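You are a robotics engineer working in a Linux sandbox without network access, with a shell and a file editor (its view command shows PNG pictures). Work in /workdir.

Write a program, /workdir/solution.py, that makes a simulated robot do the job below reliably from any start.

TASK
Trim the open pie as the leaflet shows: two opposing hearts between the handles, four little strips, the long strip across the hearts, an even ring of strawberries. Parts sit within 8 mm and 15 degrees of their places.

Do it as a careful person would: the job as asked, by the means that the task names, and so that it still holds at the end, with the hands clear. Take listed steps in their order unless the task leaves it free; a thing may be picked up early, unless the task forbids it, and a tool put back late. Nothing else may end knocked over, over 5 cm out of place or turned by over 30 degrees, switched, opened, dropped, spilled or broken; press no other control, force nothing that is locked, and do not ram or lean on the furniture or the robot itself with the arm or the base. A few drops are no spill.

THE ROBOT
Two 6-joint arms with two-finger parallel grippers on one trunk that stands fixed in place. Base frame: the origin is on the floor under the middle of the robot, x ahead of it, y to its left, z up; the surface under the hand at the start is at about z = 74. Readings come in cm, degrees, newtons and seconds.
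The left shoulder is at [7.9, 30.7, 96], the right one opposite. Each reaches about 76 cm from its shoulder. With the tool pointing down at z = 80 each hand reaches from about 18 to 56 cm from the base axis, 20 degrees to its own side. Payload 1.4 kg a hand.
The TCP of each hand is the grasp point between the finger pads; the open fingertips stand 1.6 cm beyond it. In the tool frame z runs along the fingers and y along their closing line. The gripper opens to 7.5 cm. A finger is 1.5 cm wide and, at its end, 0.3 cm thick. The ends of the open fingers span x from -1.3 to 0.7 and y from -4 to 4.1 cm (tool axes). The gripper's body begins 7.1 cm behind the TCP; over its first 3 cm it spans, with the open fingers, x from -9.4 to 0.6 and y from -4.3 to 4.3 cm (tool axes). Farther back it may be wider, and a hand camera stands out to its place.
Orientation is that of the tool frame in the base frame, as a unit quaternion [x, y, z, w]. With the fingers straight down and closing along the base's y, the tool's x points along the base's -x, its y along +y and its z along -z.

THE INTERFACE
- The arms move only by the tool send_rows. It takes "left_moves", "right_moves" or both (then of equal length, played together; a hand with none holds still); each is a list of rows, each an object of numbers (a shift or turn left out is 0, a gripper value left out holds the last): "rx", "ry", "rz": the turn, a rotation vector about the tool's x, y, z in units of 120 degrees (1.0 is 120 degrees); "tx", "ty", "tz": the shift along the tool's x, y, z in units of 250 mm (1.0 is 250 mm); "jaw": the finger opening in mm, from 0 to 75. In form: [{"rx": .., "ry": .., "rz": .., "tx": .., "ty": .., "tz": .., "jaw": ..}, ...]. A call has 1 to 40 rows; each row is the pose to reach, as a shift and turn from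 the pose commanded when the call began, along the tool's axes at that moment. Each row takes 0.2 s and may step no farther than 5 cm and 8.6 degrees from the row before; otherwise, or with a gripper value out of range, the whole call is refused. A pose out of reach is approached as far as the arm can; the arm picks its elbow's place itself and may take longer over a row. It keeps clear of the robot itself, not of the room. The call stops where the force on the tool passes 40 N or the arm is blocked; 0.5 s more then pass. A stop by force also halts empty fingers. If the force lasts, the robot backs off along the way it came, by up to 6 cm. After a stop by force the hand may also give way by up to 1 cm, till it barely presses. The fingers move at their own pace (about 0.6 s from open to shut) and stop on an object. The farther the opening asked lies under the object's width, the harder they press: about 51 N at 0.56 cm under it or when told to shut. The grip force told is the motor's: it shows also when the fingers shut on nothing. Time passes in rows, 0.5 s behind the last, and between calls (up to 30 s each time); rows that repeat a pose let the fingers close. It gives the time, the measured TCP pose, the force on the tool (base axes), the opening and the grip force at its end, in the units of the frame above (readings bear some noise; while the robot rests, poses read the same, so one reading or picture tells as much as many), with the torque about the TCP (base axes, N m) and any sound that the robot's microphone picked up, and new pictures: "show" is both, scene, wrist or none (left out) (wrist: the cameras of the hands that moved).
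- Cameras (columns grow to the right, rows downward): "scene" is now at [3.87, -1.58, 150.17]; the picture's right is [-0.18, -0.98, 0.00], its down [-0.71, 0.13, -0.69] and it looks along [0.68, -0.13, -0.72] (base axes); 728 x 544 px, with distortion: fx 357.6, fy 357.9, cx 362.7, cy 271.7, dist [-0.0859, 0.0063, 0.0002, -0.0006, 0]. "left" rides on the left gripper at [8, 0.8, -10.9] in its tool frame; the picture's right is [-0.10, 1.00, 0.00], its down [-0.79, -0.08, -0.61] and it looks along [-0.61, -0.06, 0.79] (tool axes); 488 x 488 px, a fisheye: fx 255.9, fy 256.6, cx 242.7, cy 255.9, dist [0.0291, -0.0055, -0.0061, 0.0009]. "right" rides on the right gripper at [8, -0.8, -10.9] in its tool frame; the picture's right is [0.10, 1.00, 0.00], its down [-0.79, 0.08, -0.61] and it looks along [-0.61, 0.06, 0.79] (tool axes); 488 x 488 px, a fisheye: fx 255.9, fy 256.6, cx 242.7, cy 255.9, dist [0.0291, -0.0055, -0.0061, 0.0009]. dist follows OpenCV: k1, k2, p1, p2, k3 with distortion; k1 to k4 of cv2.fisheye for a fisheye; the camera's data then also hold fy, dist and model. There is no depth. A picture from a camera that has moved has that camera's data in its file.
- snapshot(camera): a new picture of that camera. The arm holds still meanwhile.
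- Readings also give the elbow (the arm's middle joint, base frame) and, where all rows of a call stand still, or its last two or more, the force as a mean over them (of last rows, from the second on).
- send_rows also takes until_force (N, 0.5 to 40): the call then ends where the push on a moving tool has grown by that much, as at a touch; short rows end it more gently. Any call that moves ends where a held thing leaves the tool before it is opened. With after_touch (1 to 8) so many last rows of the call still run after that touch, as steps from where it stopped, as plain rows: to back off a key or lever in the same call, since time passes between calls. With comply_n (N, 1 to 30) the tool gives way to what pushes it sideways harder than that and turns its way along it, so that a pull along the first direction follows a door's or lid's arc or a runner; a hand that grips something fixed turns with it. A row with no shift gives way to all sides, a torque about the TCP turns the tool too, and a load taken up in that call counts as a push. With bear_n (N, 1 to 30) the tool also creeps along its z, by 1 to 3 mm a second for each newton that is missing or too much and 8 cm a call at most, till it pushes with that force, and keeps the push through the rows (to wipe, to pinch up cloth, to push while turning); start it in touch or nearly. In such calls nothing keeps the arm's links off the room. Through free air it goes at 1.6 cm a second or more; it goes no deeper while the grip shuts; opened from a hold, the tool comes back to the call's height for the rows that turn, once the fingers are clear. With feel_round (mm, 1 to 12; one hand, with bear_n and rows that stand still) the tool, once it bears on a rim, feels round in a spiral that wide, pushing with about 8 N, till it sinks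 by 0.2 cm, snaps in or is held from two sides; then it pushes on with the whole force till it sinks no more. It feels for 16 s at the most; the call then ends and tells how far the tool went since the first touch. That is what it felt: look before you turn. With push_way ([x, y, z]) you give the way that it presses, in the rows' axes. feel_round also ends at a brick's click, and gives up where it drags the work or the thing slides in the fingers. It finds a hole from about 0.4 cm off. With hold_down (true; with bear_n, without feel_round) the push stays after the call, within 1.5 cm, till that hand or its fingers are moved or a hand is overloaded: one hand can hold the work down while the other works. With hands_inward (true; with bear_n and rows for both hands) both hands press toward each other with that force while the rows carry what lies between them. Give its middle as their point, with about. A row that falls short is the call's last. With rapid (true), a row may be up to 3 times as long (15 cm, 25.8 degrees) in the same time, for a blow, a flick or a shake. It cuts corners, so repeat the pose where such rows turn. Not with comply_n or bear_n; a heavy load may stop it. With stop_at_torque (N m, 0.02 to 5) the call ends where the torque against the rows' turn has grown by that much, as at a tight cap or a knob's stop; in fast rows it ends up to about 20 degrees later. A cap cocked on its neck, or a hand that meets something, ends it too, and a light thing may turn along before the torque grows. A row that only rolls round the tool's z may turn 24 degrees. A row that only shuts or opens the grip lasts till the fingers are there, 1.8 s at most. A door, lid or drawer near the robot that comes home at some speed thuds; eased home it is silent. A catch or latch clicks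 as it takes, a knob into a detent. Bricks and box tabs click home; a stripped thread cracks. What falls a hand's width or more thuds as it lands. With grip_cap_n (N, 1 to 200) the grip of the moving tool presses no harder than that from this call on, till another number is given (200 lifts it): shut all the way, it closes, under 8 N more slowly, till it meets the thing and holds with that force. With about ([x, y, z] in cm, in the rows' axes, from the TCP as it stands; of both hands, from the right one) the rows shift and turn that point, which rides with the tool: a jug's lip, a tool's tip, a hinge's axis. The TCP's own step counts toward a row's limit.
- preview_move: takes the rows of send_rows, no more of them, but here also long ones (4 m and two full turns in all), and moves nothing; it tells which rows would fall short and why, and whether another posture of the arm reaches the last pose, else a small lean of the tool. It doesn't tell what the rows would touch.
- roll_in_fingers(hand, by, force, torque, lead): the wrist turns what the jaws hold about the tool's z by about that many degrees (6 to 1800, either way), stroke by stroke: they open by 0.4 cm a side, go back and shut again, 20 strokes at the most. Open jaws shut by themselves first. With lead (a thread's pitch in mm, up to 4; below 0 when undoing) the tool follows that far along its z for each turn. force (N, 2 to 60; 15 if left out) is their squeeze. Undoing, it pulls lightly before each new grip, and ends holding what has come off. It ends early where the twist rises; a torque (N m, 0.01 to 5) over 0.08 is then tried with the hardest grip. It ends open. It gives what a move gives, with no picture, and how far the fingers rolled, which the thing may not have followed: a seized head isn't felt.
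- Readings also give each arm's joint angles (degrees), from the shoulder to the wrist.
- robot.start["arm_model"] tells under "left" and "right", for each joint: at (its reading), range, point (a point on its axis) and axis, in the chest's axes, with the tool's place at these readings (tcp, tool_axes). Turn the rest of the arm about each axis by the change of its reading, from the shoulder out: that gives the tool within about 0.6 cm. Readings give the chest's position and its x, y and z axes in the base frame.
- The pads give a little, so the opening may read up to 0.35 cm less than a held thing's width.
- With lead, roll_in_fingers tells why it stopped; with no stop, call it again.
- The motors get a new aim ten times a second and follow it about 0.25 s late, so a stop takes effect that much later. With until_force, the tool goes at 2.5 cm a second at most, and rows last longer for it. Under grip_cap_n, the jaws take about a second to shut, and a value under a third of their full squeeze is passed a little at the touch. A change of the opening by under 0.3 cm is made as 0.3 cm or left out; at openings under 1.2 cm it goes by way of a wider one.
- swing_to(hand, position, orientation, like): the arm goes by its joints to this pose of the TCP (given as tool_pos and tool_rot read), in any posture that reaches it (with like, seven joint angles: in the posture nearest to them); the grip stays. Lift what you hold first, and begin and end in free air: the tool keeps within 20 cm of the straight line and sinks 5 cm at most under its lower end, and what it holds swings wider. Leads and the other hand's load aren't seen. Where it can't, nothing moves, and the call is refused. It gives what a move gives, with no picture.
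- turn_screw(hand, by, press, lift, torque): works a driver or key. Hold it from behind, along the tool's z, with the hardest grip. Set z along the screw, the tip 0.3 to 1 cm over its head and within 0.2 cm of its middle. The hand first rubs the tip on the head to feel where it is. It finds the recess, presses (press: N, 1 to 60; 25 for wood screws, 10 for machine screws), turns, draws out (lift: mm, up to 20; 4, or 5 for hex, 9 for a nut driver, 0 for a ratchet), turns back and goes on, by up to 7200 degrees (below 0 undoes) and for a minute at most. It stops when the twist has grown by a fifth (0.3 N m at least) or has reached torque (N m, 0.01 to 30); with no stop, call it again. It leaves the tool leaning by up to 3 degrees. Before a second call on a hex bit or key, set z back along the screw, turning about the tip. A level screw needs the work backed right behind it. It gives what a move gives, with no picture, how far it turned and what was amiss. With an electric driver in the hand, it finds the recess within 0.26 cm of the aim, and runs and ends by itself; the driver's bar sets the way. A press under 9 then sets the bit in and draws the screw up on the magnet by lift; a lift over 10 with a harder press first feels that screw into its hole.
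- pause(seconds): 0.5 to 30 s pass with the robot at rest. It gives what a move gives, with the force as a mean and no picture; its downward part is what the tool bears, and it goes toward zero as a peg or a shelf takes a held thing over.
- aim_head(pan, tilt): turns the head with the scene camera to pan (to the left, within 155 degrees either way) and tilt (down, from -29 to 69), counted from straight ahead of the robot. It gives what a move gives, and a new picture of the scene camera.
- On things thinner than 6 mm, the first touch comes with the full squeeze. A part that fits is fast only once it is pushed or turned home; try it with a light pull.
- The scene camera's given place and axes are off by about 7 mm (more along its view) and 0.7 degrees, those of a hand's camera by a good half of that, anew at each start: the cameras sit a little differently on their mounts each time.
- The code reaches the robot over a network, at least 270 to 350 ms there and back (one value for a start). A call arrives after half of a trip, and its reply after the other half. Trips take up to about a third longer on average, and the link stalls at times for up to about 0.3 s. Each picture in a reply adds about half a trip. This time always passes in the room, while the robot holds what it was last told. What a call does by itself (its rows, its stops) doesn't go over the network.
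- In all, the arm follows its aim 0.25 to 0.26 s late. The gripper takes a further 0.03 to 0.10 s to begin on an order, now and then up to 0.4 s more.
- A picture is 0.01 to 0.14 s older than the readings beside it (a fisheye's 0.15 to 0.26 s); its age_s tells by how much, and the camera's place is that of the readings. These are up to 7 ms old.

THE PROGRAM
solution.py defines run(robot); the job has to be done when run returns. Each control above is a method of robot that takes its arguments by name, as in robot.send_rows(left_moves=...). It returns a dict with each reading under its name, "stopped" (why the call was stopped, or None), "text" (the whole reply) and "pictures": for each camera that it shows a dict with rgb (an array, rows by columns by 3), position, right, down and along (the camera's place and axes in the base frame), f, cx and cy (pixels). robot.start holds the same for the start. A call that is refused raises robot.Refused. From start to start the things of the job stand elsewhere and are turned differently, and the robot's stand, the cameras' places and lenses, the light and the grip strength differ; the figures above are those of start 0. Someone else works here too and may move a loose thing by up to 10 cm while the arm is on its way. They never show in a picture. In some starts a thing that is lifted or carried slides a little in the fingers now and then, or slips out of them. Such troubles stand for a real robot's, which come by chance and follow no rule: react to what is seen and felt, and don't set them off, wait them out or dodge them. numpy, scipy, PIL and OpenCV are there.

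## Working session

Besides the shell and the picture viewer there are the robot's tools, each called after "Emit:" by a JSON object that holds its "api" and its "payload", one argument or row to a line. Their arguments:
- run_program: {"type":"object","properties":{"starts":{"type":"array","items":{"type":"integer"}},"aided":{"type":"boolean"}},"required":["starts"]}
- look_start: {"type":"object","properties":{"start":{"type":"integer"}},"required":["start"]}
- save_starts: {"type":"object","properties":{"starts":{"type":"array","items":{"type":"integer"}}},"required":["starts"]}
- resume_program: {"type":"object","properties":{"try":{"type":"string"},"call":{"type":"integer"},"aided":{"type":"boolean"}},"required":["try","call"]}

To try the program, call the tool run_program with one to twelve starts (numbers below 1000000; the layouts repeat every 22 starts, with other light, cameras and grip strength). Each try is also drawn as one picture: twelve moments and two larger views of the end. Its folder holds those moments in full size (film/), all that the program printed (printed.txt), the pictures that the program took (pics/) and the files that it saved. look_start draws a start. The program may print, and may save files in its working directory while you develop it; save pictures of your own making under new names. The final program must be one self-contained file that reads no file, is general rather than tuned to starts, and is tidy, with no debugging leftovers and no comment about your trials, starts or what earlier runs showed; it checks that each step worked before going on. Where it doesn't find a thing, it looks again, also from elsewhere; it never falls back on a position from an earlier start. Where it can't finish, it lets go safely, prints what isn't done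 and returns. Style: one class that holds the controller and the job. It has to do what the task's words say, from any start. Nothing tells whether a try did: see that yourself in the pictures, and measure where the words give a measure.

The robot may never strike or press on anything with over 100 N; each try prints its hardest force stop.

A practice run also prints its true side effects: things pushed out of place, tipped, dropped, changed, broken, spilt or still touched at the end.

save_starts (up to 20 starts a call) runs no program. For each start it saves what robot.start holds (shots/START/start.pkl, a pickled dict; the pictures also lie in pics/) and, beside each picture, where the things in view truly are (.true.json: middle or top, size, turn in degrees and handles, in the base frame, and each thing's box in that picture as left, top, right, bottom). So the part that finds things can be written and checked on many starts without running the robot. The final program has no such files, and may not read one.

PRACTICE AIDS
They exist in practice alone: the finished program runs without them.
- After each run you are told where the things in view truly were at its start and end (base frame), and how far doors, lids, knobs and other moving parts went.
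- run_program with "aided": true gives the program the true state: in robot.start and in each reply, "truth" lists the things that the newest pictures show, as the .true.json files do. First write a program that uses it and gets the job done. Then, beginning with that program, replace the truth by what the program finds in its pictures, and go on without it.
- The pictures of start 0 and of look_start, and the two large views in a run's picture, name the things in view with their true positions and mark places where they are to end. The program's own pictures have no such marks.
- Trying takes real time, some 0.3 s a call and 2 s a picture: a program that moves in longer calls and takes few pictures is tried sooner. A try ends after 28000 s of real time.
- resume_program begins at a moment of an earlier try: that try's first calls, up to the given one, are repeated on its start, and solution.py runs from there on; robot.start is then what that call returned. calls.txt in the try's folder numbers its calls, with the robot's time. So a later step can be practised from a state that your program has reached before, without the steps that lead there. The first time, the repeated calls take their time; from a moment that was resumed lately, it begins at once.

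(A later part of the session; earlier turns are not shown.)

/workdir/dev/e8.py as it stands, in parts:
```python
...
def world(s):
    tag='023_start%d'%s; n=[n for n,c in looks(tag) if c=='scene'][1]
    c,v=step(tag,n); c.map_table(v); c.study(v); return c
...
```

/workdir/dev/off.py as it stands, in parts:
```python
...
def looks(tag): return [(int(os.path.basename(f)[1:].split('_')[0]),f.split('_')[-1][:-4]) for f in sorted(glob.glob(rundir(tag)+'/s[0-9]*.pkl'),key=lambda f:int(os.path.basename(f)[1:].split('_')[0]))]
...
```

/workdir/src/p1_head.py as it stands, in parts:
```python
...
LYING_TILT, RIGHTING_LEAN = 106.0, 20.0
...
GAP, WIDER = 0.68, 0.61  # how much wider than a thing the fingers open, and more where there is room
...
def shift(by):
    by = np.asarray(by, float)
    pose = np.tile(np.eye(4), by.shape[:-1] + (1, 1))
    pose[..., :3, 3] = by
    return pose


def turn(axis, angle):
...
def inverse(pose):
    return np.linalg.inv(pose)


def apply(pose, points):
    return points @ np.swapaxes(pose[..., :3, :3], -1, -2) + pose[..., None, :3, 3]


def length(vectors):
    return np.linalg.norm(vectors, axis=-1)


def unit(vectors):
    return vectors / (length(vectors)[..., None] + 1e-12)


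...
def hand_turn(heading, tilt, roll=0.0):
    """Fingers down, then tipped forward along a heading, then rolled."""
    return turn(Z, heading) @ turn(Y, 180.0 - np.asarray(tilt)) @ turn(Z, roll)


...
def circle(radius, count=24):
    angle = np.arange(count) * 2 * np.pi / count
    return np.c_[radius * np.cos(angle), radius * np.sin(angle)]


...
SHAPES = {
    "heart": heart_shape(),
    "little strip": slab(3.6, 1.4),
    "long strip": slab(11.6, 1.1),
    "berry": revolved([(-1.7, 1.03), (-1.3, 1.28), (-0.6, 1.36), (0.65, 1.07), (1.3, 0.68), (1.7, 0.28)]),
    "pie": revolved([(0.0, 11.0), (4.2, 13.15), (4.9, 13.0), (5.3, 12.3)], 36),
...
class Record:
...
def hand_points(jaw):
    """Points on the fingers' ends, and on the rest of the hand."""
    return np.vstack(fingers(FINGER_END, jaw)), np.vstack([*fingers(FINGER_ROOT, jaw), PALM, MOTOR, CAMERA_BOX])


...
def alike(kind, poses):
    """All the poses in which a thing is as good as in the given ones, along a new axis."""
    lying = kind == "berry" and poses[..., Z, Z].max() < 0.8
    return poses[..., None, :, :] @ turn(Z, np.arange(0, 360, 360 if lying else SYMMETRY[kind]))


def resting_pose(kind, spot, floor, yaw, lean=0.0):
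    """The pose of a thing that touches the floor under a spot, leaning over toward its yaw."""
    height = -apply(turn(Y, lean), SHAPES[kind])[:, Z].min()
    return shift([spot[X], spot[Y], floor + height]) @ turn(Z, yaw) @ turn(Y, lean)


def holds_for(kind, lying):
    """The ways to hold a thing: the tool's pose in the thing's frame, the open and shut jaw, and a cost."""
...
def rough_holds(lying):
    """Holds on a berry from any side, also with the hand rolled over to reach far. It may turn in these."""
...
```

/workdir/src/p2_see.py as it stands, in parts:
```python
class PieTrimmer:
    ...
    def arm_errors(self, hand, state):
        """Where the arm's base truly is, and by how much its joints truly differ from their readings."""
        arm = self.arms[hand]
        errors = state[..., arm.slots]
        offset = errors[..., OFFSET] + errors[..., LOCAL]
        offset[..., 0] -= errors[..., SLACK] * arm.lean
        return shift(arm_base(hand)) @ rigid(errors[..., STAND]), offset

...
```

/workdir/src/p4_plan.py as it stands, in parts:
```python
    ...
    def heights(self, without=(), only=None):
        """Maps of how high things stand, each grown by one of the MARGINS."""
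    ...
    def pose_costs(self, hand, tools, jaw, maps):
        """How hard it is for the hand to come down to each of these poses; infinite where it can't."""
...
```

```bash
cd /workdir/dev; cat lg.sh; for s in 7 11; do echo == $s; grep -E "FAR|PICK|grip|Trouble|settled|PUT|STOPP" ../runs/025_start$s/log.txt | cut -c1-220; done
```

```text
#!/bin/bash
# lg.sh RUN [pattern] : short log
f=$(ls -d /workdir/runs/*$1 | tail -1)/log.txt
grep -E "${2:-PICK|PUT|Trouble|SEARCH|SLID| grip |Not done|The pie}" $f | sed 's/array//g; s/  */ /g; s/\[ /[/g; s/ \]/]/g; s/; the commanded pose is now the measured one//' | cut -c1-${3:-170}
== 7
 19  83.9 FAR berry16:72.0
 19  83.9 PICK berry16 right cost 10.5 at [ 79.17 -38.11  75.7 ]  to [ 41.5 -37.   75.7] tilt 57/57 slant 0.47 w 2.99 jaw 4.0 q [-3. 89. 10. 27. 24. 48.]
Trouble: there is no room to take a berry this way
 21  96.6 FAR berry16:72.0
 21  96.6 PICK berry16 right cost 11.9 at [ 79.18 -38.11  75.7 ]  to [ 41.5 -37.   75.7] tilt 57/57 slant 0.47 w 2.99 jaw 4.0 q [-6. 86. 16. 21.  9. 37.]
 27 112.4      settled [ 0.08 -0.02  0.14]
 29 116.8      grip True 460>167/24 167>172/5
Trouble: a berry slipped out of the fingers
 32 125.8 FAR berry16:73.0
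 32 125.8 PICK berry16 right cost 15.2 at [ 80.25 -36.93  75.7 ]  to [ 45.  -19.5  75.7] tilt 58/58 slant 0.55 w 3.06 jaw 4.0 q [-5. 90.  9. 23.  9. 42.]
Trouble: there is no room to take a berry this way
 33 130.3 FAR berry16:73.2
 33 130.3 PICK berry16 right cost 16.4 at [ 80.39 -36.94  75.67]  to [ 41.5 -37.   75.7] tilt 60/60 slant 0.56 w 3.08 jaw 4.1 q [-6. 88. 15. 17.  9. 42.]
 36 140.4      settled [-0.   -0.03  0.1 ]
 39 148.3 STOPPED stopped in row 2 (right hand): the held thing left the tool; the commanded pose is now the measured one
 40 149.7      grip False 400>189/19 189>418/5 418>0/59
Trouble: the fingers did not get a berry properly
 42 155.1 FAR berry16:72.7
 42 155.1 PICK berry14 right cost 1.0 at [ 59.8  -30.    76.47]  to [ 45.  -23.   75.7] tilt 26/26 slant 0.00 w 2.79 jaw 3.5 q [ -2.  58.  54.  50. -17. -47.]
 46 168.4      settled [0.03 0.04 0.02]
 48 171.8      grip True 400>257/32 257>257/37
 52 183.6      settled [-0.09  0.06 -0.13]
 54 187.8 PUT berry14 seen [ 44.82 -22.91  75.7 ] yaw 15  off [-0.18  0.09  0.  ]  true [43.5, -23.0, 75.7] yaw 61.0 tilt 0
 54 187.8 FAR berry16:73.1
 54 187.8 PICK berry16 right cost 23.1 at [ 80.44 -34.75  75.7 ]  to [ 41.5 -33.5  75.7] tilt 62/62 slant 0.62 w 3.20 jaw 4.2 q [-7. 92.  8. 19. -5. 39.]
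Trouble: there is no room to take a berry this way
 55 193.0 FAR berry16:73.1
 55 193.0 PICK berry16 right cost 25.4 at [ 80.45 -34.74  75.7 ]  to [ 41.5 -33.5  75.7] tilt 63/64 slant 0.68 w 3.30 jaw 4.3 q [-8. 90. 14. 13. -6. 44.]
 58 202.1      settled [ 0.01 -0.05  0.06]
 59 205.1 STOPPED stopped in row 2 (right hand): the held thing left the tool; the commanded pose is now the measured one
 59 205.1      grip False 418>150/19
Trouble: the fingers did not get a berry properly
Trouble: stop
== 11
 18  77.2 FAR berry9:72.8 berry15:71.2 berry16:67.7L
 18  77.2 PICK berry16 right cost 5.3 at [ 69.82 -51.43  75.24] lying to [ 45.   -47.5   75.21] tilt 50/50 slant 0.26 w 3.09 jaw 4.1 q [-16.  78.  27.  30.  22.  44.]
 22  94.8      settled [-0.11 -0.1   0.08]
 24  98.1      grip True 472>300/51 300>300/42
 28 110.2      settled [-0.04 -0.04 -0.11]
 30 114.3 PUT berry16 seen [ 44.88 -47.51  75.2 ] yaw -32 lying off [-0.12 -0.01 -0.  ]  true [44.9, -48.2, 75.2] yaw -136.0 tilt 106
 30 114.3 FAR berry9:72.7 berry15:71.1
 30 114.3 PICK berry15 right cost 8.7 at [ 77.08 -25.11  75.68]  to [ 48.5 -16.   75.7] tilt 54/54 slant -0.00 w 2.50 jaw 3.2 q [ 4. 85. 14. 27.  3.  6.]
 34 127.8      settled [ 0.01 -0.02  0.05]
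 37 132.2      grip True 378>261/59 261>261/54
 42 146.8      settled [ 0.09 -0.07  0.11]
 44 151.1 PUT berry15 seen [ 48.27 -16.46  75.67] yaw 60  off [-0.23 -0.46 -0.03]  true [48.2, -17.4, 75.7] yaw 25.0 tilt 0
 44 151.1 FAR berry9:73.1
 44 151.1 PICK berry9 right cost 14.9 at [ 79.03 -31.49  75.72]  to [ 48.5 -33.5  75.7] tilt 60/60 slant -0.61 w 3.19 jaw 4.2 q [  1.  89.  12.  19.   1. -41.]
 49 165.2      settled [ 0.02 -0.07  0.05]
 54 176.8 STOPPED stopped in row 2 (right hand): the held thing left the tool; the commanded pose is now the measured one
 54 176.8      grip False 421>246/17 246>437/1 437>250/11 250>441/1 441>4/2
Trouble: the fingers did not get a berry properly
 56 181.9 FAR berry9:73.4
 56 181.9 PICK berry9 right cost 19.9 at [ 79.12 -34.24  75.72]  to [45.  -5.5 75.7] tilt 64/64 slant -0.69 w 3.30 jaw 4.3 q [ -8.  90.  11.  21. -34. -66.]
 61 194.6      settled [ 0.06 -0.03  0.08]
 64 202.3      grip False 421>215/13 215>445/0 445>0/1
Trouble: the fingers did not get a berry properly
 66 207.2 FAR berry9:74.2
 66 207.2 PICK berry9 right cost 20.6 at [ 79.86 -35.19  75.7 ]  to [45.  -9.  75.7] tilt 64/64 slant -0.69 w 3.30 jaw 4.3 q [ -6.  89.  16.  13. -19. -56.]
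 70 218.0      settled [0.11 0.06 0.06]
 72 222.7      grip False 421>0/403
Trouble: the fingers did not get a berry properly
 74 227.6 FAR berry9:74.4
 74 227.6 PICK berry9 right cost 21.6 at [ 79.78 -37.64  75.7 ]  to [45.  -9.  75.7] tilt 64/64 slant -0.69 w 3.30 jaw 4.3 q [ -8.  91.  12.  16. -21. -57.]
 77 236.8      settled [ 0.03 -0.06  0.11]
 79 241.8      grip False 433>0/409
Trouble: the fingers did not get a berry properly
 81 247.1 FAR berry9:74.6
 81 247.1 PICK berry9 right cost 24.9 at [ 79.83 -38.97  75.67]  to [ 45.  -54.5  75.7] tilt 65/65 slant 0.74 w 3.41 jaw 4.4 q [-6. 89. 16. 11. 23. 70.]
 85 261.4      settled [ 0.1  -0.04  0.01]
 87 266.3      grip False 433>0/250
Trouble: the fingers did not get a berry properly
Trouble: stop
```

```bash
cd /workdir/dev; cat e9.py; cat show.py; cat e8.py
```

```text
from e8 import *
c=world(9); 
for p in c.parts: p.lost=True
b=c.parts[-1]; base=c.arm_errors('right',c.state)[0][:3,3]; c.pie.origin=shift([-20,0,0])@c.pie.origin
maps=c.heights(); 
def maxr(h,ang=-11):
    R=np.arange(68,78,0.1); P=np.array([resting_pose('berry',base[:2]+r*np.array([np.cos(np.radians(ang)),np.sin(np.radians(ang))]),74,0) for r in R])
    k=c.pose_costs('right',alike('berry',P)@h.tool,h.jaw,maps).min(1); return R[np.isfinite(k)].max() if np.isfinite(k).any() else 0
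for h in rough_holds(False):
    if h.tool[2,1]>0.05: print(desc(h.tool),'w %.2f cost %.1f'%(h.width,h.cost),'belly in tool',apply(inverse(h.tool),np.array([[0,0,-.3]]))[0],'maxr %.1f'%maxr(h), 'cam z %.1f'%(apply(h.tool,CAMERA_BOX)[:,2].min()+75.7),'rest z %.1f'%(apply(h.tool,hand_points(h.jaw)[1][:-12])[:,2].min()+75.7))
from off import *
# show.py RUN k n1 n2 ... : redo the study of these calls and draw the overlays (k: zoom; negative: crop round the fingers)
k=int(sys.argv[2]); ims=[]
for n in sys.argv[3:]:
    c,v=step(sys.argv[1],int(n.rstrip('lr')),{'l':'left','r':'right'}.get(n[-1],'*')); c.study(v); im=overlay(c,v,abs(k))
    if k<0 and v.camera!='scene': im=im[150*-k:370*-k,135*-k:355*-k]
    im=np.ascontiguousarray(im); cv2.putText(im,n,(5,20),0,.7,(255,255,0),2); ims.append(im)
lib.save('a',grid(ims,max(1,min(len(ims),2000//ims[0].shape[1]))))
from off import *
def world(s):
    tag='023_start%d'%s; n=[n for n,c in looks(tag) if c=='scene'][1]
    c,v=step(tag,n); c.map_table(v); c.study(v); return c
def desc(t): 
    return 'tilt %.0f slant %.2f head %.0f'%(np.degrees(np.arccos(-t[2,2])),t[2,1],bearing(t[:3,2]))
if __name__=='__main__':
  for s in range(12):
    c=world(s); t0=time.time(); d=c.pull_needed(); out='%d pull %.0f'%(s,d)
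    if d:
        H=c.hooks(d); out+=' '+' | '.join(desc(c.pie_frame()@h) for h in H.values())+' blockers '+str([p.kind for p in c.in_the_way(d,H)])
    print(out,'%.1fs'%(time.time()-t0))
    base=c.arm_errors('right',c.state)[0][:3,3]
    B=sorted([p for p in c.resting() if p.kind=='berry'],key=lambda p:length((c.position(p)-base)[:2]))
    if d: c.pie.origin=shift([-20,0,0])@c.pie.origin
    for b in B:
        r=length((c.position(b)-base)[:2])
        if r>66:
            t0=time.time(); m=c.move_aside([b])
            print('    r %.1f'%r,'L'*int(c.is_lying(b)),m and (desc(m.start@m.hold.tool),'jaw %.2f w %.2f hc %.1f cost %.1f'%(m.hold.jaw,m.hold.width,m.hold.cost,m.cost),m.goal[:3,3],c.joints_for('right',m.start@m.hold.tool).round()),'%.1fs'%(time.time()-t0))
        b.lost=True
```

```bash
cd /workdir/dev; for s in 0 4 6 9 10 16 31 38 12; do echo == $s; grep -E "PICK|grip|Trouble" ../runs/025_start$s/log.txt | sed 's/  */ /g; s/ to \[[^]]*\]//' | cut -c1-150; done
```

```text
== 0
 18 79.0 PICK berry11 right cost 15.3 at [ 71.7 -60.98 75.71] tilt 60/60 slant 0.61 w 3.19 jaw 4.2 q [-24. 90. 11. 23. 18. 56.]
Trouble: there is no room to take a berry this way
 20 90.6 PICK berry15 right cost 8.1 at [ 72.69 -48.28 75.71] tilt 54/54 slant 0.00 w 2.50 jaw 3.2 q [-12. 81. 22. 26. 14. 11.]
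 25 102.7 grip True 381>255/36 255>255/34
 31 118.4 PICK berry11 right cost 17.7 at [ 71.78 -61.1 75.72] tilt 62/62 slant 0.62 w 3.20 jaw 4.2 q [-28. 92. 7. 21. 2. 46.]
Trouble: there is no room to take a berry this way
 32 122.9 PICK berry11 right cost 19.7 at [ 71.79 -61.11 75.72] tilt 61/62 slant 0.67 w 3.29 jaw 4.3 q [-24. 89. 14. 20. 18. 60.]
 39 141.1 grip False 415>139/10
Trouble: the fingers did not get a berry properly
 41 146.2 PICK berry16 right cost 4.3 at [ 68.83 -54.08 75.73] tilt 50/50 slant 0.00 w 2.79 jaw 3.5 q [-22. 78. 27. 27. -5. -4.]
 46 159.6 grip True 398>258/47 258>258/51
 53 177.5 PICK berry11 right cost 21.9 at [ 73.56 -60.13 75.7 ] tilt 65/66 slant -0.70 w 3.32 jaw 4.3 q [-22. 93. 9. 16. -7. -53.]
 59 192.6 grip True 428>313/22 313>313/23
Trouble: stop
== 4
 19 83.7 PICK berry14 right cost 17.9 at [ 76.12 -40.07 75.71] tilt 64/64 slant 0.69 w 3.30 jaw 4.3 q [-16. 89. 16. 14. -16. 43.]
 27 111.9 grip False 430>168/16 168>446/1 446>0/1
Trouble: the fingers did not get a berry properly
 29 117.3 PICK berry14 right cost 19.5 at [ 76.13 -40.07 75.7 ] tilt 63/64 slant 0.68 w 3.30 jaw 4.3 q [-15. 90. 13. 16. -16. 42.]
 37 136.7 grip False 427>0/386
Trouble: the fingers did not get a berry properly
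 39 142.2 PICK berry14 right cost 20.5 at [ 76.13 -40.07 75.7 ] tilt 63/64 slant 0.68 w 3.30 jaw 4.3 q [-15. 90. 14. 16. -16. 42.]
 45 157.8 grip False 432>0/294
Trouble: the fingers did not get a berry properly
 47 163.1 PICK berry14 right cost 21.2 at [ 76.13 -40.07 75.7 ] tilt 63/64 slant 0.68 w 3.30 jaw 4.3 q [-16. 90. 14. 16. -16. 42.]
 53 178.7 grip False 427>0/413
Trouble: the fingers did not get a berry properly
 55 183.8 PICK berry14 right cost 24.7 at [ 76.13 -40.07 75.7 ] tilt 63/64 slant 0.68 w 3.30 jaw 4.3 q [-15. 90. 14. 16. -16. 42.]
 63 203.1 grip False 425>0/410
Trouble: the fingers did not get a berry properly
 65 208.2 PICK berry14 right cost 25.3 at [ 76.13 -40.07 75.7 ] tilt 63/64 slant 0.68 w 3.30 jaw 4.3 q [-15. 89. 14. 16. -16. 42.]
 71 223.9 grip False 422>0/408
Trouble: the fingers did not get a berry properly
 73 229.1 PICK berry14 right cost 25.5 at [ 76.13 -40.07 75.7 ] tilt 63/64 slant 0.68 w 3.30 jaw 4.3 q [-16. 89. 14. 16. -16. 42.]
 81 248.8 grip False 432>0/268
Trouble: the fingers did not get a berry properly
Trouble: stop
== 6
 18 79.0 PICK berry11 right cost 9.4 at [ 78.01 -33.1 75.71] tilt 54/54 slant -0.30 w 2.70 jaw 3.4 q [ -0. 89. 8. 30. 1. -27.]
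 26 104.2 grip True 400>283/19 283>351/0 351>273/41 273>273/41
 32 121.6 PICK berry13 right cost 10.5 at [ 78.77 -27.25 75.71] tilt 56/57 slant -0.48 w 2.99 jaw 4.0 q [ 3. 86. 16. 23. -8. -47.]
 37 135.4 grip True 400>289/41 289>289/34
Trouble: stop
== 9
 19 81.0 PICK berry12 right cost 13.2 at [ 79.47 -39.91 75.75] tilt 61/60 slant 0.56 w 3.08 jaw 4.1 q [-10. 88. 15. 15. 3. 43.]
 27 107.5 grip True 471>298/39 298>298/44
Trouble: stop
== 10
 18 79.2 PICK berry16 right cost 11.2 at [ 75.16 -52.65 75.72] tilt 57/57 slant 0.48 w 2.99 jaw 4.0 q [-17. 91. 7. 26. 12. 43.]
Trouble: there is no room to take a berry this way
 21 94.2 PICK berry16 right cost 14.2 at [ 75.17 -52.66 75.71] tilt 58/58 slant -0.55 w 3.06 jaw 4.0 q [-14. 89. 12. 21. 2. -39.]
 26 109.5 grip True 401>305/20 305>305/20
 32 126.2 PICK berry15 right cost 1.4 at [ 65.48 -33.18 76.53] tilt 30/30 slant 0.00 w 2.79 jaw 3.5 q [-1. 68. 37. 45. 1. -1.]
Trouble: a berry is not where it was
 33 131.2 PICK berry11 right cost 13.2 at [ 78.31 -36.45 75.72] tilt 59/58 slant 0.54 w 3.06 jaw 4.0 q [-7. 91. 7. 23. -5. 36.]
Trouble: there is no room to take a berry this way
 34 135.5 PICK berry11 right cost 16.4 at [ 78.32 -36.45 75.72] tilt 60/60 slant 0.61 w 3.19 jaw 4.2 q [-8. 88. 15. 17. -6. 41.]
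 39 147.3 grip True 413>293/48 293>295/49
Trouble: stop
== 16
 19 80.7 PICK berry16 right cost 5.6 at [ 73.38 -32.31 75.19] lying tilt 40/40 slant -0.00 w 3.64 jaw 4.6 q [-3. 78. 22. 39. -2. 1.]
 26 104.2 grip True 459>324/66 327>333/41
 33 121.7 PICK berry14 right cost 8.7 at [ 76.22 -51.52 75.24] lying tilt 55/55 slant -0.41 w 2.70 jaw 3.7 q [-17. 87. 14. 23. -1. -27.]
 43 144.3 grip True 432>276/17 276>384/0 384>270/23 270>270/23
 49 160.9 PICK berry13 right cost 5.6 at [ 76.81 -43.64 75.25] lying tilt 52/52 slant 0.00 w 2.76 jaw 3.7 q [-11. 83. 18. 26. 5. 8.]
 55 176.4 grip True 429>273/26 273>273/28
Trouble: stop
== 31
 19 81.5 PICK berry14 right cost 14.9 at [ 79.91 -39.32 75.75] tilt 60/60 slant 0.61 w 3.19 jaw 4.2 q [-11. 88. 15. 15. 3. 48.]
 28 109.4 grip True 420>302/32 302>305/35
Trouble: stop
== 38
 19 82.5 PICK berry16 right cost 5.7 at [ 72.23 -33.46 75.21] lying tilt 40/40 slant -0.00 w 3.64 jaw 4.6 q [-3. 78. 20. 40. -2. 2.]
 26 105.6 grip True 460>331/187 331>335/41
 32 122.0 PICK berry14 right cost 9.0 at [ 74.94 -52.75 75.23] lying tilt 55/55 slant -0.41 w 2.70 jaw 3.7 q [-16. 90. 7. 27. 1. -25.]
 40 141.9 grip True 425>269/30 269>269/25
 46 159.2 PICK berry13 right cost 5.7 at [ 75.52 -44.85 75.24] lying tilt 52/52 slant 0.00 w 2.76 jaw 3.7 q [-11. 83. 17. 26. 5. 8.]
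 52 174.7 grip True 429>277/26 277>277/32
Trouble: stop
== 12
 20 84.2 PICK berry15 right cost 4.4 at [ 67.53 -56.25 75.21] lying tilt 40/40 slant 0.00 w 3.29 jaw 4.3 q [-23. 78. 21. 41. 10. 20.]
 31 116.3 grip False 501>314/18 314>445/1 445>0/188
Trouble: the fingers did not get a berry properly
Trouble: stop
```

```bash
cd /workdir/dev; python show.py 025_start7 -3 21 23 24 30 && python -c "print(1)"; grep -E "^ 2[0-9] |^ 3[01] " ../runs/025_start7/log.txt | sed 's/  */ /g' | cut -c1-170
```

```text
 21 96.6 look right pick 0.2s cam [-0.03 -0.06 -0.08 0.08 0.2 0.12] seen 4 
 21 96.6 FAR berry16:72.0
 21 96.6 PICK berry16 right cost 11.9 at [ 79.18 -38.11 75.7 ] to [ 41.5 -37. 75.7] tilt 57/57 slant 0.47 w 2.99 jaw 4.0 q [-6. 86. 16. 21. 9. 37.]
 22 100.8 look right pick 0.1s cam [-0.08 -0.02 -0. -0. -0.18 -0.02] seen 3 
 23 103.5 look right pick 0.2s cam [-0. -0.05 -0.02 -0.03 0.11 -0. ] seen 3 
 23 103.5 reach err [0.01 0.02 0.02] [-0.22 0.07 -0.01] F [-7.6, 1.0, 1.2]
 24 106.5 reach err [ 0.13 -0.1 0.26] [-0.2 -0.18 -0.05] F [-1.1, 0.8, 1.3]
 25 108.5 reach err [ 0.12 -0.05 0.19] [-0.3 -0.62 0.04] F [-8.0, 1.1, 2.5]
 26 110.5 reach err [0.1 0.17 0.19] [-0.35 -0.08 0.03] F [-7.9, 0.2, 2.8]
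 27 112.4 reach err [ 0.08 -0.02 0.14] [-0.12 -0.26 0.1 ] F [-3.1, 0.3, 1.2]
 27 112.4 settled [ 0.08 -0.02 0.14]
 29 116.8 grip True 460>167/24 167>172/5
 30 120.3 look right pick 0.0s cam [-0.06 -0.03 0.02 -0.01 -0.03 -0.03] seen 2 held False [0. 0. 0. 0. 0. 0.]
 30 120.3 reach err [-0.3 0.07 -0.94] [0.63 1.03 0.09] F [6.9, -1.9, -3.0]
 31 122.0 SEARCH berry16Traceback (most recent call last):
  File "/workdir/dev/show.py", line 5, in <module>
    c,v=step(sys.argv[1],int(n.rstrip('lr')),{'l':'left','r':'right'}.get(n[-1],'*')); c.study(v); im=overlay(c,v,abs(k))
        ~~~~^^^^^^^^^^^^^^^^^^^^^^^^^^^^^^^^^^^^^^^^^^^^^^^^^^^^^^^^^^^^^^^^^^^^^^^^^
  File "/workdir/dev/off.py", line 40, in step
    d=rundir(tag); f=glob.glob('%s/s%03d_%s.pkl'%(d,n,cam))[0]; cam=f.split('_')[-1][:-4]; c=restore(f,cls); p=c.reading['pictures'][cam]
                     ~~~~~~~~~~~~~~~~~~~~~~~~~~~~~~~~~~~~~~^^^
IndexError: list index out of range
```

```bash
cd /workdir/dev; python show.py 025_start7 -3 22 23 30
```

```text
(no output)
```

View /workdir/tmp/a.png

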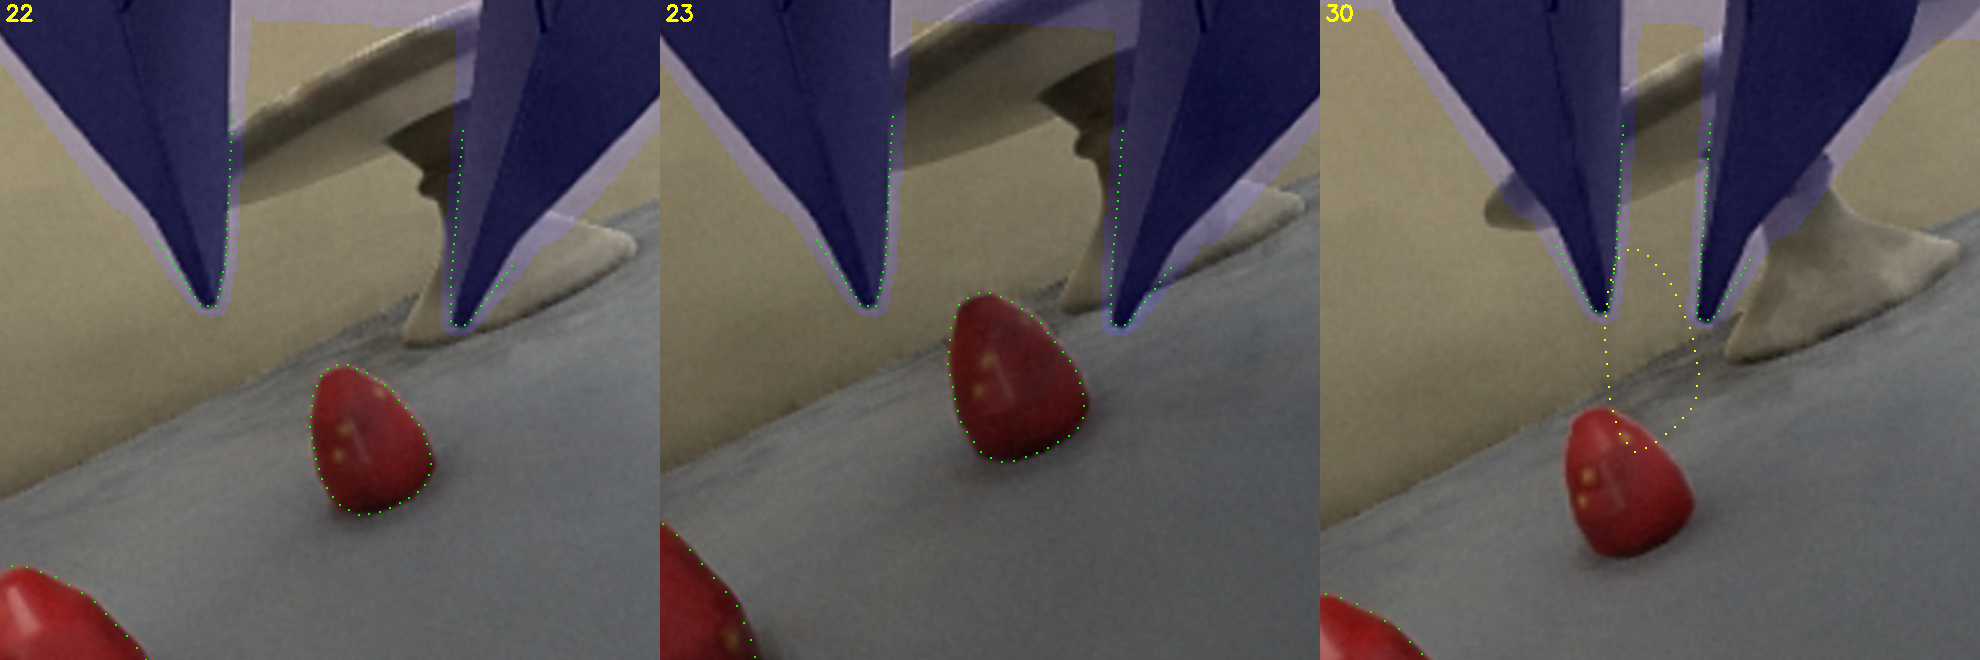

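```bash
cd /workdir/dev; grep -E "^ (19|2[0-9]|3[0-8]) " ../runs/025_start4/log.txt | sed 's/  */ /g' | cut -c1-150; python - <<'E'
from off import *
print(looks('025_start4')[10:22])
E
```

```text
 19 83.7 look scene 0.1s cam [-0.05 0.06 0.03 0.04 0.03 0.01] seen 17 pie
 19 83.7 pie [ 60.68 -14.32 74. ] yaw 90 None 
 19 83.7 heart0 [62.42 16.32 75.24] yaw 70 None 
 19 83.7 heart1 [63.31 26.33 75.18] yaw -110 None 
 19 83.7 little_strip2 [55.47 30.78 75.19] yaw 163 None 
 19 83.7 little_strip3 [53.3 21.59 75.18] yaw 163 None 
 19 83.7 little_strip4 [54.39 26.19 75.18] yaw -9 None 
 19 83.7 little_strip5 [52.19 16.99 75.24] yaw -9 None 
 19 83.7 long_strip6 [54.5 11.29 75.24] yaw 169 None 
 19 83.7 berry7 [ 39.61 -26.64 75.69] yaw -0 None 
 19 83.7 berry8 [ 36.19 -45.61 75.69] yaw -0 None 
 19 83.7 berry9 [ 43.45 -18.95 75.7 ] yaw 0 None 
 19 83.7 berry10 [ 58.21 -48.64 76.47] yaw 0 None 
 19 83.7 berry11 [ 37.6 -64.6 75.69] yaw 0 None 
 19 83.7 berry12 [ 63.25 -63.74 75.74] yaw -0 None 
 19 83.7 berry13 [ 50.49 -56.83 76.56] yaw 0 None 
 19 83.7 berry14 [ 76.12 -40.07 75.71] yaw -0 None 
 19 83.7 berry15 [ 71. -37.65 75.67] yaw -0 None 
 19 83.7 berry16 [ 43.2 -51.2 75.19] yaw 174 lying None 
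 19 83.7 FAR berry14:72.5
 19 83.7 PICK berry14 right cost 17.9 at [ 76.12 -40.07 75.71] to [ 52. -37. 76.5] tilt 64/64 slant 0.69 w 3.30 jaw 4.3 q [-16. 89. 16. 14. -16. 43.]
 21 95.7 look right pick 0.1s cam [-0.27 -0.08 -0.12 0.25 -0.36 -0.02] seen 3 
 22 98.6 look right pick 0.2s cam [-0. -0.02 -0.04 -0.03 0.25 0.15] seen 3 
 22 98.6 reach err [ 0.11 -0.03 0.14] [-0.15 -0.27 -0.06] F [-6.4, 2.0, 1.5]
 23 101.8 reach err [ 0.21 -0.12 0.59] [-0.58 -0.67 -0.04] F [1.5, -0.3, 1.1]
 24 103.8 reach err [-0. -0.09 0.02] [-0.31 -0.53 -0.17] F [-4.1, 0.0, 1.2]
 24 103.8 settled [-0. -0.09 0.02]
 27 111.9 grip False 430>168/16 168>446/1 446>0/1
 29 117.3 look right pick 0.2s cam [-0.02 -0.01 -0.01 0.03 -0.12 -0.05] seen 2 
 29 117.3 reach err [-0.23 -0.09 -0.65] [0.65 0.29 0.22] F [6.2, -1.9, -2.3]
 29 117.3 FAR berry14:72.6
 29 117.3 PICK berry14 right cost 19.5 at [ 76.13 -40.07 75.7 ] to [ 52. -37. 76.5] tilt 63/64 slant 0.68 w 3.30 jaw 4.3 q [-15. 90. 13. 16. -16. 42.]
 30 119.8 look right pick 0.2s cam [-0.02 -0.01 -0.01 0.02 -0.1 -0.02] seen 2 
 31 122.8 look right pick 0.2s cam [ 0.11 0.08 0.08 -0.15 0.22 0.09] seen 2 
 31 122.8 reach err [0.03 0.04 0.34] [-0.12 -0.46 -0.04] F [-6.4, 2.1, 1.9]
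 32 126.1 reach err [ 0.2 -0.2 0.58] [-0.55 -0.69 -0.09] F [-0.4, 0.0, 1.2]
 33 127.9 reach err [ 0.16 -0.05 0.15] [-0.47 -0.47 -0.09] F [-2.1, 1.0, 1.5]
 34 129.8 reach err [ 0.23 -0.08 0.46] [-0.34 -0.33 -0.04] F [3.8, -1.4, -2.0]
 35 131.6 reach err [ 0.1 -0.04 0.18] [-0.34 -0.33 -0.04] F [0.8, -0.8, -0.9]
 35 131.6 settled [ 0.1 -0.04 0.18]
 37 136.7 grip False 427>0/386
[(17, 'right'), (19, 'scene'), (21, 'right'), (22, 'right'), (29, 'right'), (30, 'right'), (31, 'right'), (39, 'right'), (40, 'right'), (41, 'right'), (47, 'right'), (48, 'right')]
```

```bash
cd /workdir/dev; python show.py 025_start4 -2 21 22 29 31
```

```text
(no output)
```

View /workdir/tmp/a.png

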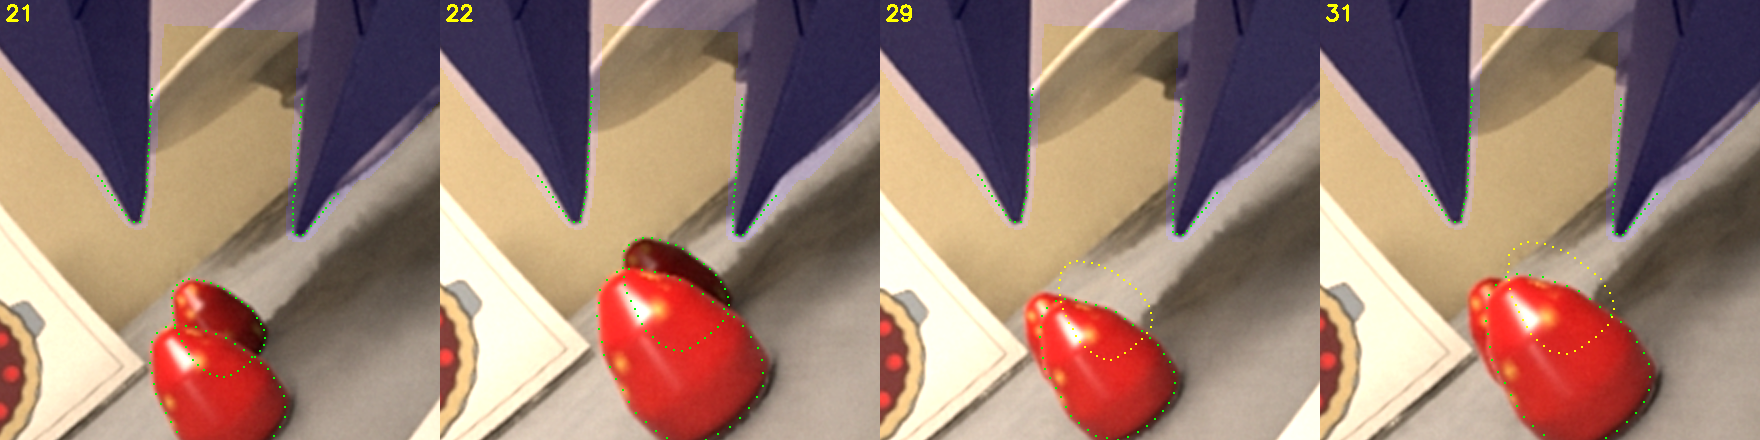

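```bash
cd /workdir/dev; cat > f1.py <<'E'
from off import *
prof=np.array([(-1.7,0),(-1.7,1.03),(-1.3,1.28),(-0.6,1.36),(0.65,1.07),(1.3,0.68),(1.7,0.28),(1.7,0)])
P=[];N=[]
for a,b in zip(prof[:-1],prof[1:]):
    n=unit(np.array([-(b[1]-a[1]),b[0]-a[0]]))  # (z,r) outward
    for t in np.arange(0,1,0.08/length(b-a)):
        z,r=a+t*(b-a); c=circle(1.0,96); P.append(np.c_[c*r,np.full(96,z)]); N.append(np.c_[c*n[1],np.full(96,n[0])])
P=np.vstack(P);N=np.vstack(N)
def contact(tool,tipz=1.55):
    "tool in berry frame -> needed friction angle, width"
    p=apply(inverse(tool),P); n=N@tool[:3,:3]
    lo=-0.4-(1.6-p[:,2])
    on=(p[:,2]<=tipz)&(p[:,0]<=0.7)&(p[:,0]>=lo)
    if on.sum()<5: return 90,0,None
    out=[]
    for s in (1,-1):
        y=np.where(on,s*p[:,1],-9); k=np.argmax(y); free=(s*p[:,1]).max()-y[k]<0.01
        out.append((p[k],np.array([0,s,0.]) if free else n[k],free))
    d=unit(out[0][0]-out[1][0])
    ang=max(np.degrees(np.arccos(out[0][1]@d)),np.degrees(np.arccos(-out[1][1]@d)))
    return ang,out[0][0][1]-out[1][0][1],out
if __name__=='__main__':
  for h in holds_for('berry',False):
    t=np.degrees(np.arccos(-h.tool[2,2]))
    if abs(t-54)<1 and h.tool[2,1]>=-.01: print('plain',h.width,'%.2f'%h.tool[2,1],[round(contact(h.tool@shift([0,0,-d]))[0]) for d in (-.3,0,.3,.6)])
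  for h in rough_holds(False):
    if h.tool[2,1]>.05:
        a,w,o=contact(h.tool); print('tilt %.0f slant %.2f w %.2f/%.2f'%(np.degrees(np.arccos(-h.tool[2,2])),h.tool[2,1],h.width,w),[round(contact(h.tool@shift([0,0,-d]))[0]) for d in (-.6,-.3,0,.3,.6)],o[0][0],o[1][0])
E
python f1.py
```

```text
plain 2.79 0.00 [0, 0, 0, 0]
plain 2.79 0.30 [22, 22, 22, 32]
plain 2.7 0.00 [0, 0, 15, 23]
plain 2.7 0.30 [22, 22, 28, 23]
plain 2.5 0.00 [13, 17, 20, 23]
plain 2.5 0.30 [26, 24, 41, 42]
tilt 50 slant 0.26 w 2.78/2.76 [25, 25, 32, 28, 41] [-0.35  1.3   0.85] [ 0.64 -1.46  1.53]
tilt 52 slant 0.27 w 2.79/2.77 [24, 24, 32, 27, 24] [-0.31  1.3   0.82] [ 0.65 -1.47  1.5 ]
tilt 54 slant 0.28 w 2.79/2.78 [24, 24, 32, 28, 41] [-0.33  1.3   0.86] [ 0.61 -1.48  1.53]
tilt 56 slant 0.28 w 2.80/2.80 [23, 23, 23, 28, 25] [-0.34  1.3   0.89] [ 0.68 -1.5   1.54]
tilt 51 slant 0.33 w 2.86/2.85 [20, 20, 21, 30, 23] [-0.24  1.32  0.87] [ 0.64 -1.54  1.49]
tilt 53 slant 0.34 w 2.87/2.87 [20, 20, 20, 31, 41] [-0.25  1.32  0.9 ] [ 0.59 -1.55  1.52]
tilt 55 slant 0.35 w 2.88/2.88 [19, 19, 19, 31, 25] [-0.25  1.32  0.94] [ 0.56 -1.56  1.55]
tilt 57 slant 0.36 w 2.89/2.89 [19, 19, 19, 31, 31] [-0.24  1.32  0.97] [ 0.59 -1.57  1.51]
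tilt 53 slant 0.40 w 2.93/2.93 [16, 16, 16, 31, 27] [-0.02  1.33  0.95] [ 0.61 -1.61  1.52]
tilt 55 slant 0.41 w 2.94/2.94 [16, 16, 16, 31, 28] [-0.    1.33  0.99] [ 0.64 -1.61  1.49]
tilt 57 slant 0.42 w 2.95/2.95 [15, 15, 15, 31, 29] [0.01 1.33 1.02] [ 0.67 -1.62  1.45]
tilt 59 slant 0.43 w 2.96/2.96 [14, 14, 14, 31, 28] [0.07 1.33 1.  ] [ 0.65 -1.63  1.48]
tilt 55 slant 0.47 w 2.97/2.99 [12, 12, 12, 29, 29] [0.24 1.33 1.03] [ 0.67 -1.66  1.49]
tilt 57 slant 0.48 w 2.99/2.99 [11, 11, 11, 31, 29] [0.27 1.33 1.07] [ 0.66 -1.66  1.52]
tilt 59 slant 0.49 w 3.00/3.00 [11, 11, 11, 29, 29] [0.33 1.33 1.05] [ 0.69 -1.67  1.49]
tilt 61 slant 0.50 w 3.01/3.00 [10, 10, 10, 31, 32] [0.34 1.33 1.08] [ 0.67 -1.67  1.52]
tilt 56 slant 0.53 w 3.04/3.01 [47, 47, 46, 43, 40] [-0.04  1.34  0.61] [ 0.7  -1.67  1.42]
tilt 58 slant 0.55 w 3.06/3.01 [47, 47, 46, 43, 40] [0.   1.34 0.63] [ 0.68 -1.67  1.45]
tilt 60 slant 0.56 w 3.08/3.02 [47, 47, 46, 43, 40] [0.01 1.35 0.68] [ 0.66 -1.67  1.49]
tilt 62 slant 0.57 w 3.11/3.04 [47, 47, 46, 43, 41] [0.02 1.36 0.74] [ 0.69 -1.68  1.45]
tilt 58 slant 0.60 w 3.17/3.00 [47, 47, 45, 41, 39] [0.33 1.37 0.66] [ 0.67 -1.63  1.48]
tilt 60 slant 0.61 w 3.19/3.02 [45, 45, 45, 42, 39] [0.34 1.38 0.71] [ 0.7  -1.64  1.45]
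tilt 62 slant 0.62 w 3.20/3.02 [45, 45, 45, 41, 39] [0.35 1.39 0.76] [ 0.69 -1.64  1.5 ]
tilt 64 slant 0.64 w 3.22/3.02 [45, 45, 45, 42, 39] [0.38 1.39 0.78] [ 0.68 -1.63  1.54]
tilt 60 slant 0.66 w 3.27/2.92 [45, 45, 43, 40, 56] [0.69 1.4  0.74] [ 0.67 -1.52  1.45]
tilt 62 slant 0.67 w 3.29/2.92 [46, 46, 42, 41, 56] [0.68 1.41 0.82] [ 0.69 -1.51  1.31]
tilt 64 slant 0.69 w 3.30/2.93 [45, 45, 45, 42, 39] [0.68 1.41 0.76] [ 0.7  -1.52  1.48]
tilt 66 slant 0.70 w 3.32/2.92 [45, 45, 45, 42, 39] [0.68 1.41 0.82] [ 0.69 -1.51  1.53]
tilt 61 slant 0.72 w 3.35/2.75 [51, 51, 51, 68, 66] [0.68 1.42 0.43] [ 0.69 -1.33  1.39]
tilt 63 slant 0.73 w 3.38/2.76 [49, 49, 49, 68, 66] [0.69 1.43 0.49] [ 0.69 -1.32  1.26]
tilt 65 slant 0.74 w 3.41/2.75 [50, 50, 50, 68, 65] [0.69 1.44 0.56] [ 0.68 -1.31  1.32]
tilt 67 slant 0.76 w 3.43/2.77 [50, 50, 50, 68, 65] [0.69 1.45 0.62] [ 0.7  -1.32  1.31]
```

```bash
cd /workdir/dev; python -c "import mujoco" 2>&1 | tail -1; cat > f2.py <<'E'
from f1 import *
from e8 import world,desc
def far_hold(tilt,roll,e,lying=False,heading=0):
    level=turn(Y,LYING_TILT*lying); shape,belly=apply(level,SHAPES["berry"]),apply(level,np.array([[0.0,0.0,-0.3]]))[0]
    tool=shift(belly)@hand_turn(heading,tilt,roll)
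    across=apply(inverse(tool),shape)[:,Y]
    width,middle=np.ptp(across),(across.min()+across.max())/2
    tool=tool@shift([-0.15,middle+0.35*tool[Z,Y],-1.25])
    too_low=shape[:,Z].min()+0.03-apply(tool,hand_points(width+GAP+0.3)[0])[:,Z].min()
    lift=max(too_low,0.0)/max(-tool[Z,X],0.3)
    tool=tool@shift([-lift,0,0]); h=unit(np.cross(tool[:3,Y],[0,0,1.])); h*=np.sign(h@tool[:3,Z])
    return Record(tool=inverse(level)@shift(e*h)@tool,width=width,jaw=width+GAP+0.3,cost=0,lift=lift)
if __name__=='__main__':
  c=world(9)
  for p in c.parts: p.lost=True
  base=c.arm_errors('right',c.state)[0][:3,3]; c.pie.origin=shift([-20,0,0])@c.pie.origin; maps=c.heights()
  def maxr(h,ang=-11):
    R=np.arange(68,78,0.1); Ps=np.array([resting_pose('berry',base[:2]+r*np.array([np.cos(np.radians(ang)),np.sin(np.radians(ang))]),74,0) for r in R])
    k=c.pose_costs('right',alike('berry',Ps)@h.tool,h.jaw,maps).min(1); return R[np.isfinite(k)].max() if np.isfinite(k).any() else 0
  for roll in (0,20,30,35,40,45,50,55,60):
    for e in (0,.4,.8):
        best=max(((maxr(h),t,h) for t in np.arange(50,74,1.0) for h in [far_hold(t,roll,e)]),key=lambda x:x[0]); r,t,h=best
        a,w,o=contact(h.tool)
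        print('roll',roll,'e',e,'tilt',t,'slant %.2f maxr %.1f lift %.2f'%(h.tool[2,1],r,h.lift),[round(contact(shift([0,0,d])@h.tool)[0]) for d in (0,.25,.5)],o[0][0],o[1][0],'low tip z %.2f'%(apply(h.tool,hand_points(h.jaw)[0])[:,2].min()+1.7))
E
python f2.py
```

```text
roll 0 e 0 tilt 53.0 slant 0.00 maxr 70.9 lift 0.00 [0, 0, 14] [0.39 1.36 1.43] [ 0.39 -1.36  1.43] low tip z 0.75
roll 0 e 0.4 tilt 53.0 slant 0.00 maxr 70.5 lift 0.00 [0, 17, 17] [0.63 1.36 1.11] [ 0.63 -1.36  1.11] low tip z 0.75
roll 0 e 0.8 tilt 53.0 slant 0.00 maxr 70.1 lift 0.00 [14, 17, 17] [0.69 1.32 0.77] [ 0.69 -1.32  0.77] low tip z 0.75
roll 20 e 0 tilt 53.0 slant 0.27 maxr 71.1 lift 0.00 [32, 28, 24] [-0.32  1.3   0.84] [ 0.6  -1.48  1.54] low tip z 0.18
roll 20 e 0.4 tilt 53.0 slant 0.27 maxr 70.7 lift 0.00 [32, 28, 24] [-0.07  1.3   0.53] [ 0.7  -1.47  1.42] low tip z 0.18
roll 20 e 0.8 tilt 53.0 slant 0.27 maxr 70.4 lift 0.00 [27, 22, 41] [0.18 1.3  0.22] [ 0.7  -1.41  0.92] low tip z 0.18
roll 30 e 0 tilt 58.0 slant 0.42 maxr 72.5 lift 0.22 [15, 31, 26] [0.02 1.33 1.04] [ 0.69 -1.63  1.43] low tip z 0.03
roll 30 e 0.4 tilt 58.0 slant 0.42 maxr 72.2 lift 0.22 [34, 31, 26] [0.26 1.33 0.71] [ 0.7  -1.58  1.46] low tip z 0.03
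roll 30 e 0.8 tilt 58.0 slant 0.42 maxr 71.9 lift 0.22 [29, 40, 44] [0.49 1.33 0.39] [ 0.68 -1.47  0.96] low tip z 0.03
roll 35 e 0 tilt 60.0 slant 0.50 maxr 73.2 lift 0.42 [33, 29, 25] [0.34 1.33 1.07] [ 0.66 -1.67  1.53] low tip z 0.03
roll 35 e 0.4 tilt 60.0 slant 0.50 maxr 72.9 lift 0.42 [31, 29, 30] [0.57 1.33 0.75] [ 0.69 -1.57  1.27] low tip z 0.03
roll 35 e 0.8 tilt 60.0 slant 0.50 maxr 72.6 lift 0.42 [30, 30, 51] [0.69 1.33 0.43] [ 0.7  -1.46  0.9 ] low tip z 0.03
roll 40 e 0 tilt 62.0 slant 0.57 maxr 73.9 lift 0.64 [46, 43, 39] [0.02 1.36 0.73] [ 0.69 -1.68  1.46] low tip z 0.03
roll 40 e 0.4 tilt 62.0 slant 0.57 maxr 73.6 lift 0.64 [43, 39, 57] [0.24 1.36 0.4 ] [ 0.7  -1.55  1.09] low tip z 0.03
roll 40 e 0.8 tilt 62.0 slant 0.57 maxr 73.3 lift 0.64 [38, 58, 56] [0.47 1.36 0.07] [ 0.69 -1.4   0.61] low tip z 0.03
roll 45 e 0 tilt 64.0 slant 0.64 maxr 74.5 lift 0.88 [45, 42, 38] [0.38 1.39 0.78] [ 0.68 -1.63  1.54] low tip z 0.03
roll 45 e 0.4 tilt 64.0 slant 0.64 maxr 74.2 lift 0.88 [41, 40, 61] [0.61 1.39 0.45] [ 0.68 -1.45  1.07] low tip z 0.03
roll 45 e 0.8 tilt 64.0 slant 0.64 maxr 73.9 lift 0.88 [60, 61, 61] [0.69 1.38 0.18] [ 0.69 -1.27  0.8 ] low tip z 0.03
roll 50 e 0 tilt 67.0 slant 0.71 maxr 75.3 lift 1.16 [43, 46, 65] [0.69 1.42 0.86] [ 0.7  -1.52  1.33] low tip z 0.03
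roll 50 e 0.4 tilt 67.0 slant 0.71 maxr 75.0 lift 1.16 [65, 66, 66] [0.64 1.42 0.34] [ 0.69 -1.3   0.95] low tip z 0.03
roll 50 e 0.8 tilt 67.0 slant 0.71 maxr 74.7 lift 1.16 [66, 66, 66] [ 0.69  1.41 -0.04] [ 0.69 -0.89  0.7 ] low tip z 0.03
roll 55 e 0 tilt 70.0 slant 0.77 maxr 76.0 lift 1.45 [50, 69, 69] [0.69 1.46 0.7 ] [ 0.69 -1.32  1.37] low tip z 0.03
roll 55 e 0.4 tilt 70.0 slant 0.77 maxr 75.7 lift 1.45 [69, 68, 78] [0.7  1.37 0.49] [ 0.7  -0.85  0.85] low tip z 0.03
roll 55 e 0.8 tilt 70.0 slant 0.77 maxr 75.4 lift 1.45 [76, 90, 90] [0.7  1.09 0.03] [ 0.7  -0.29  0.3 ] low tip z 0.03
roll 60 e 0 tilt 69.0 slant 0.81 maxr 76.1 lift 1.77 [75, 74, 90] [0.7  1.08 0.72] [ 0.7  -0.6   1.28] low tip z 0.03Traceback (most recent call last):
  File "/workdir/dev/f2.py", line 24, in <module>
    print('roll',roll,'e',e,'tilt',t,'slant %.2f maxr %.1f lift %.2f'%(h.tool[2,1],r,h.lift),[round(contact(shift([0,0,d])@h.tool)[0]) for d in (0,.25,.5)],o[0][0],o[1][0],'low tip z %.2f'%(apply(h.tool,hand_points(h.jaw)[0])[:,2].min()+1.7))
                                                                                                                                                            ~^^^
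TypeError: 'NoneType' object is not subscriptable
```

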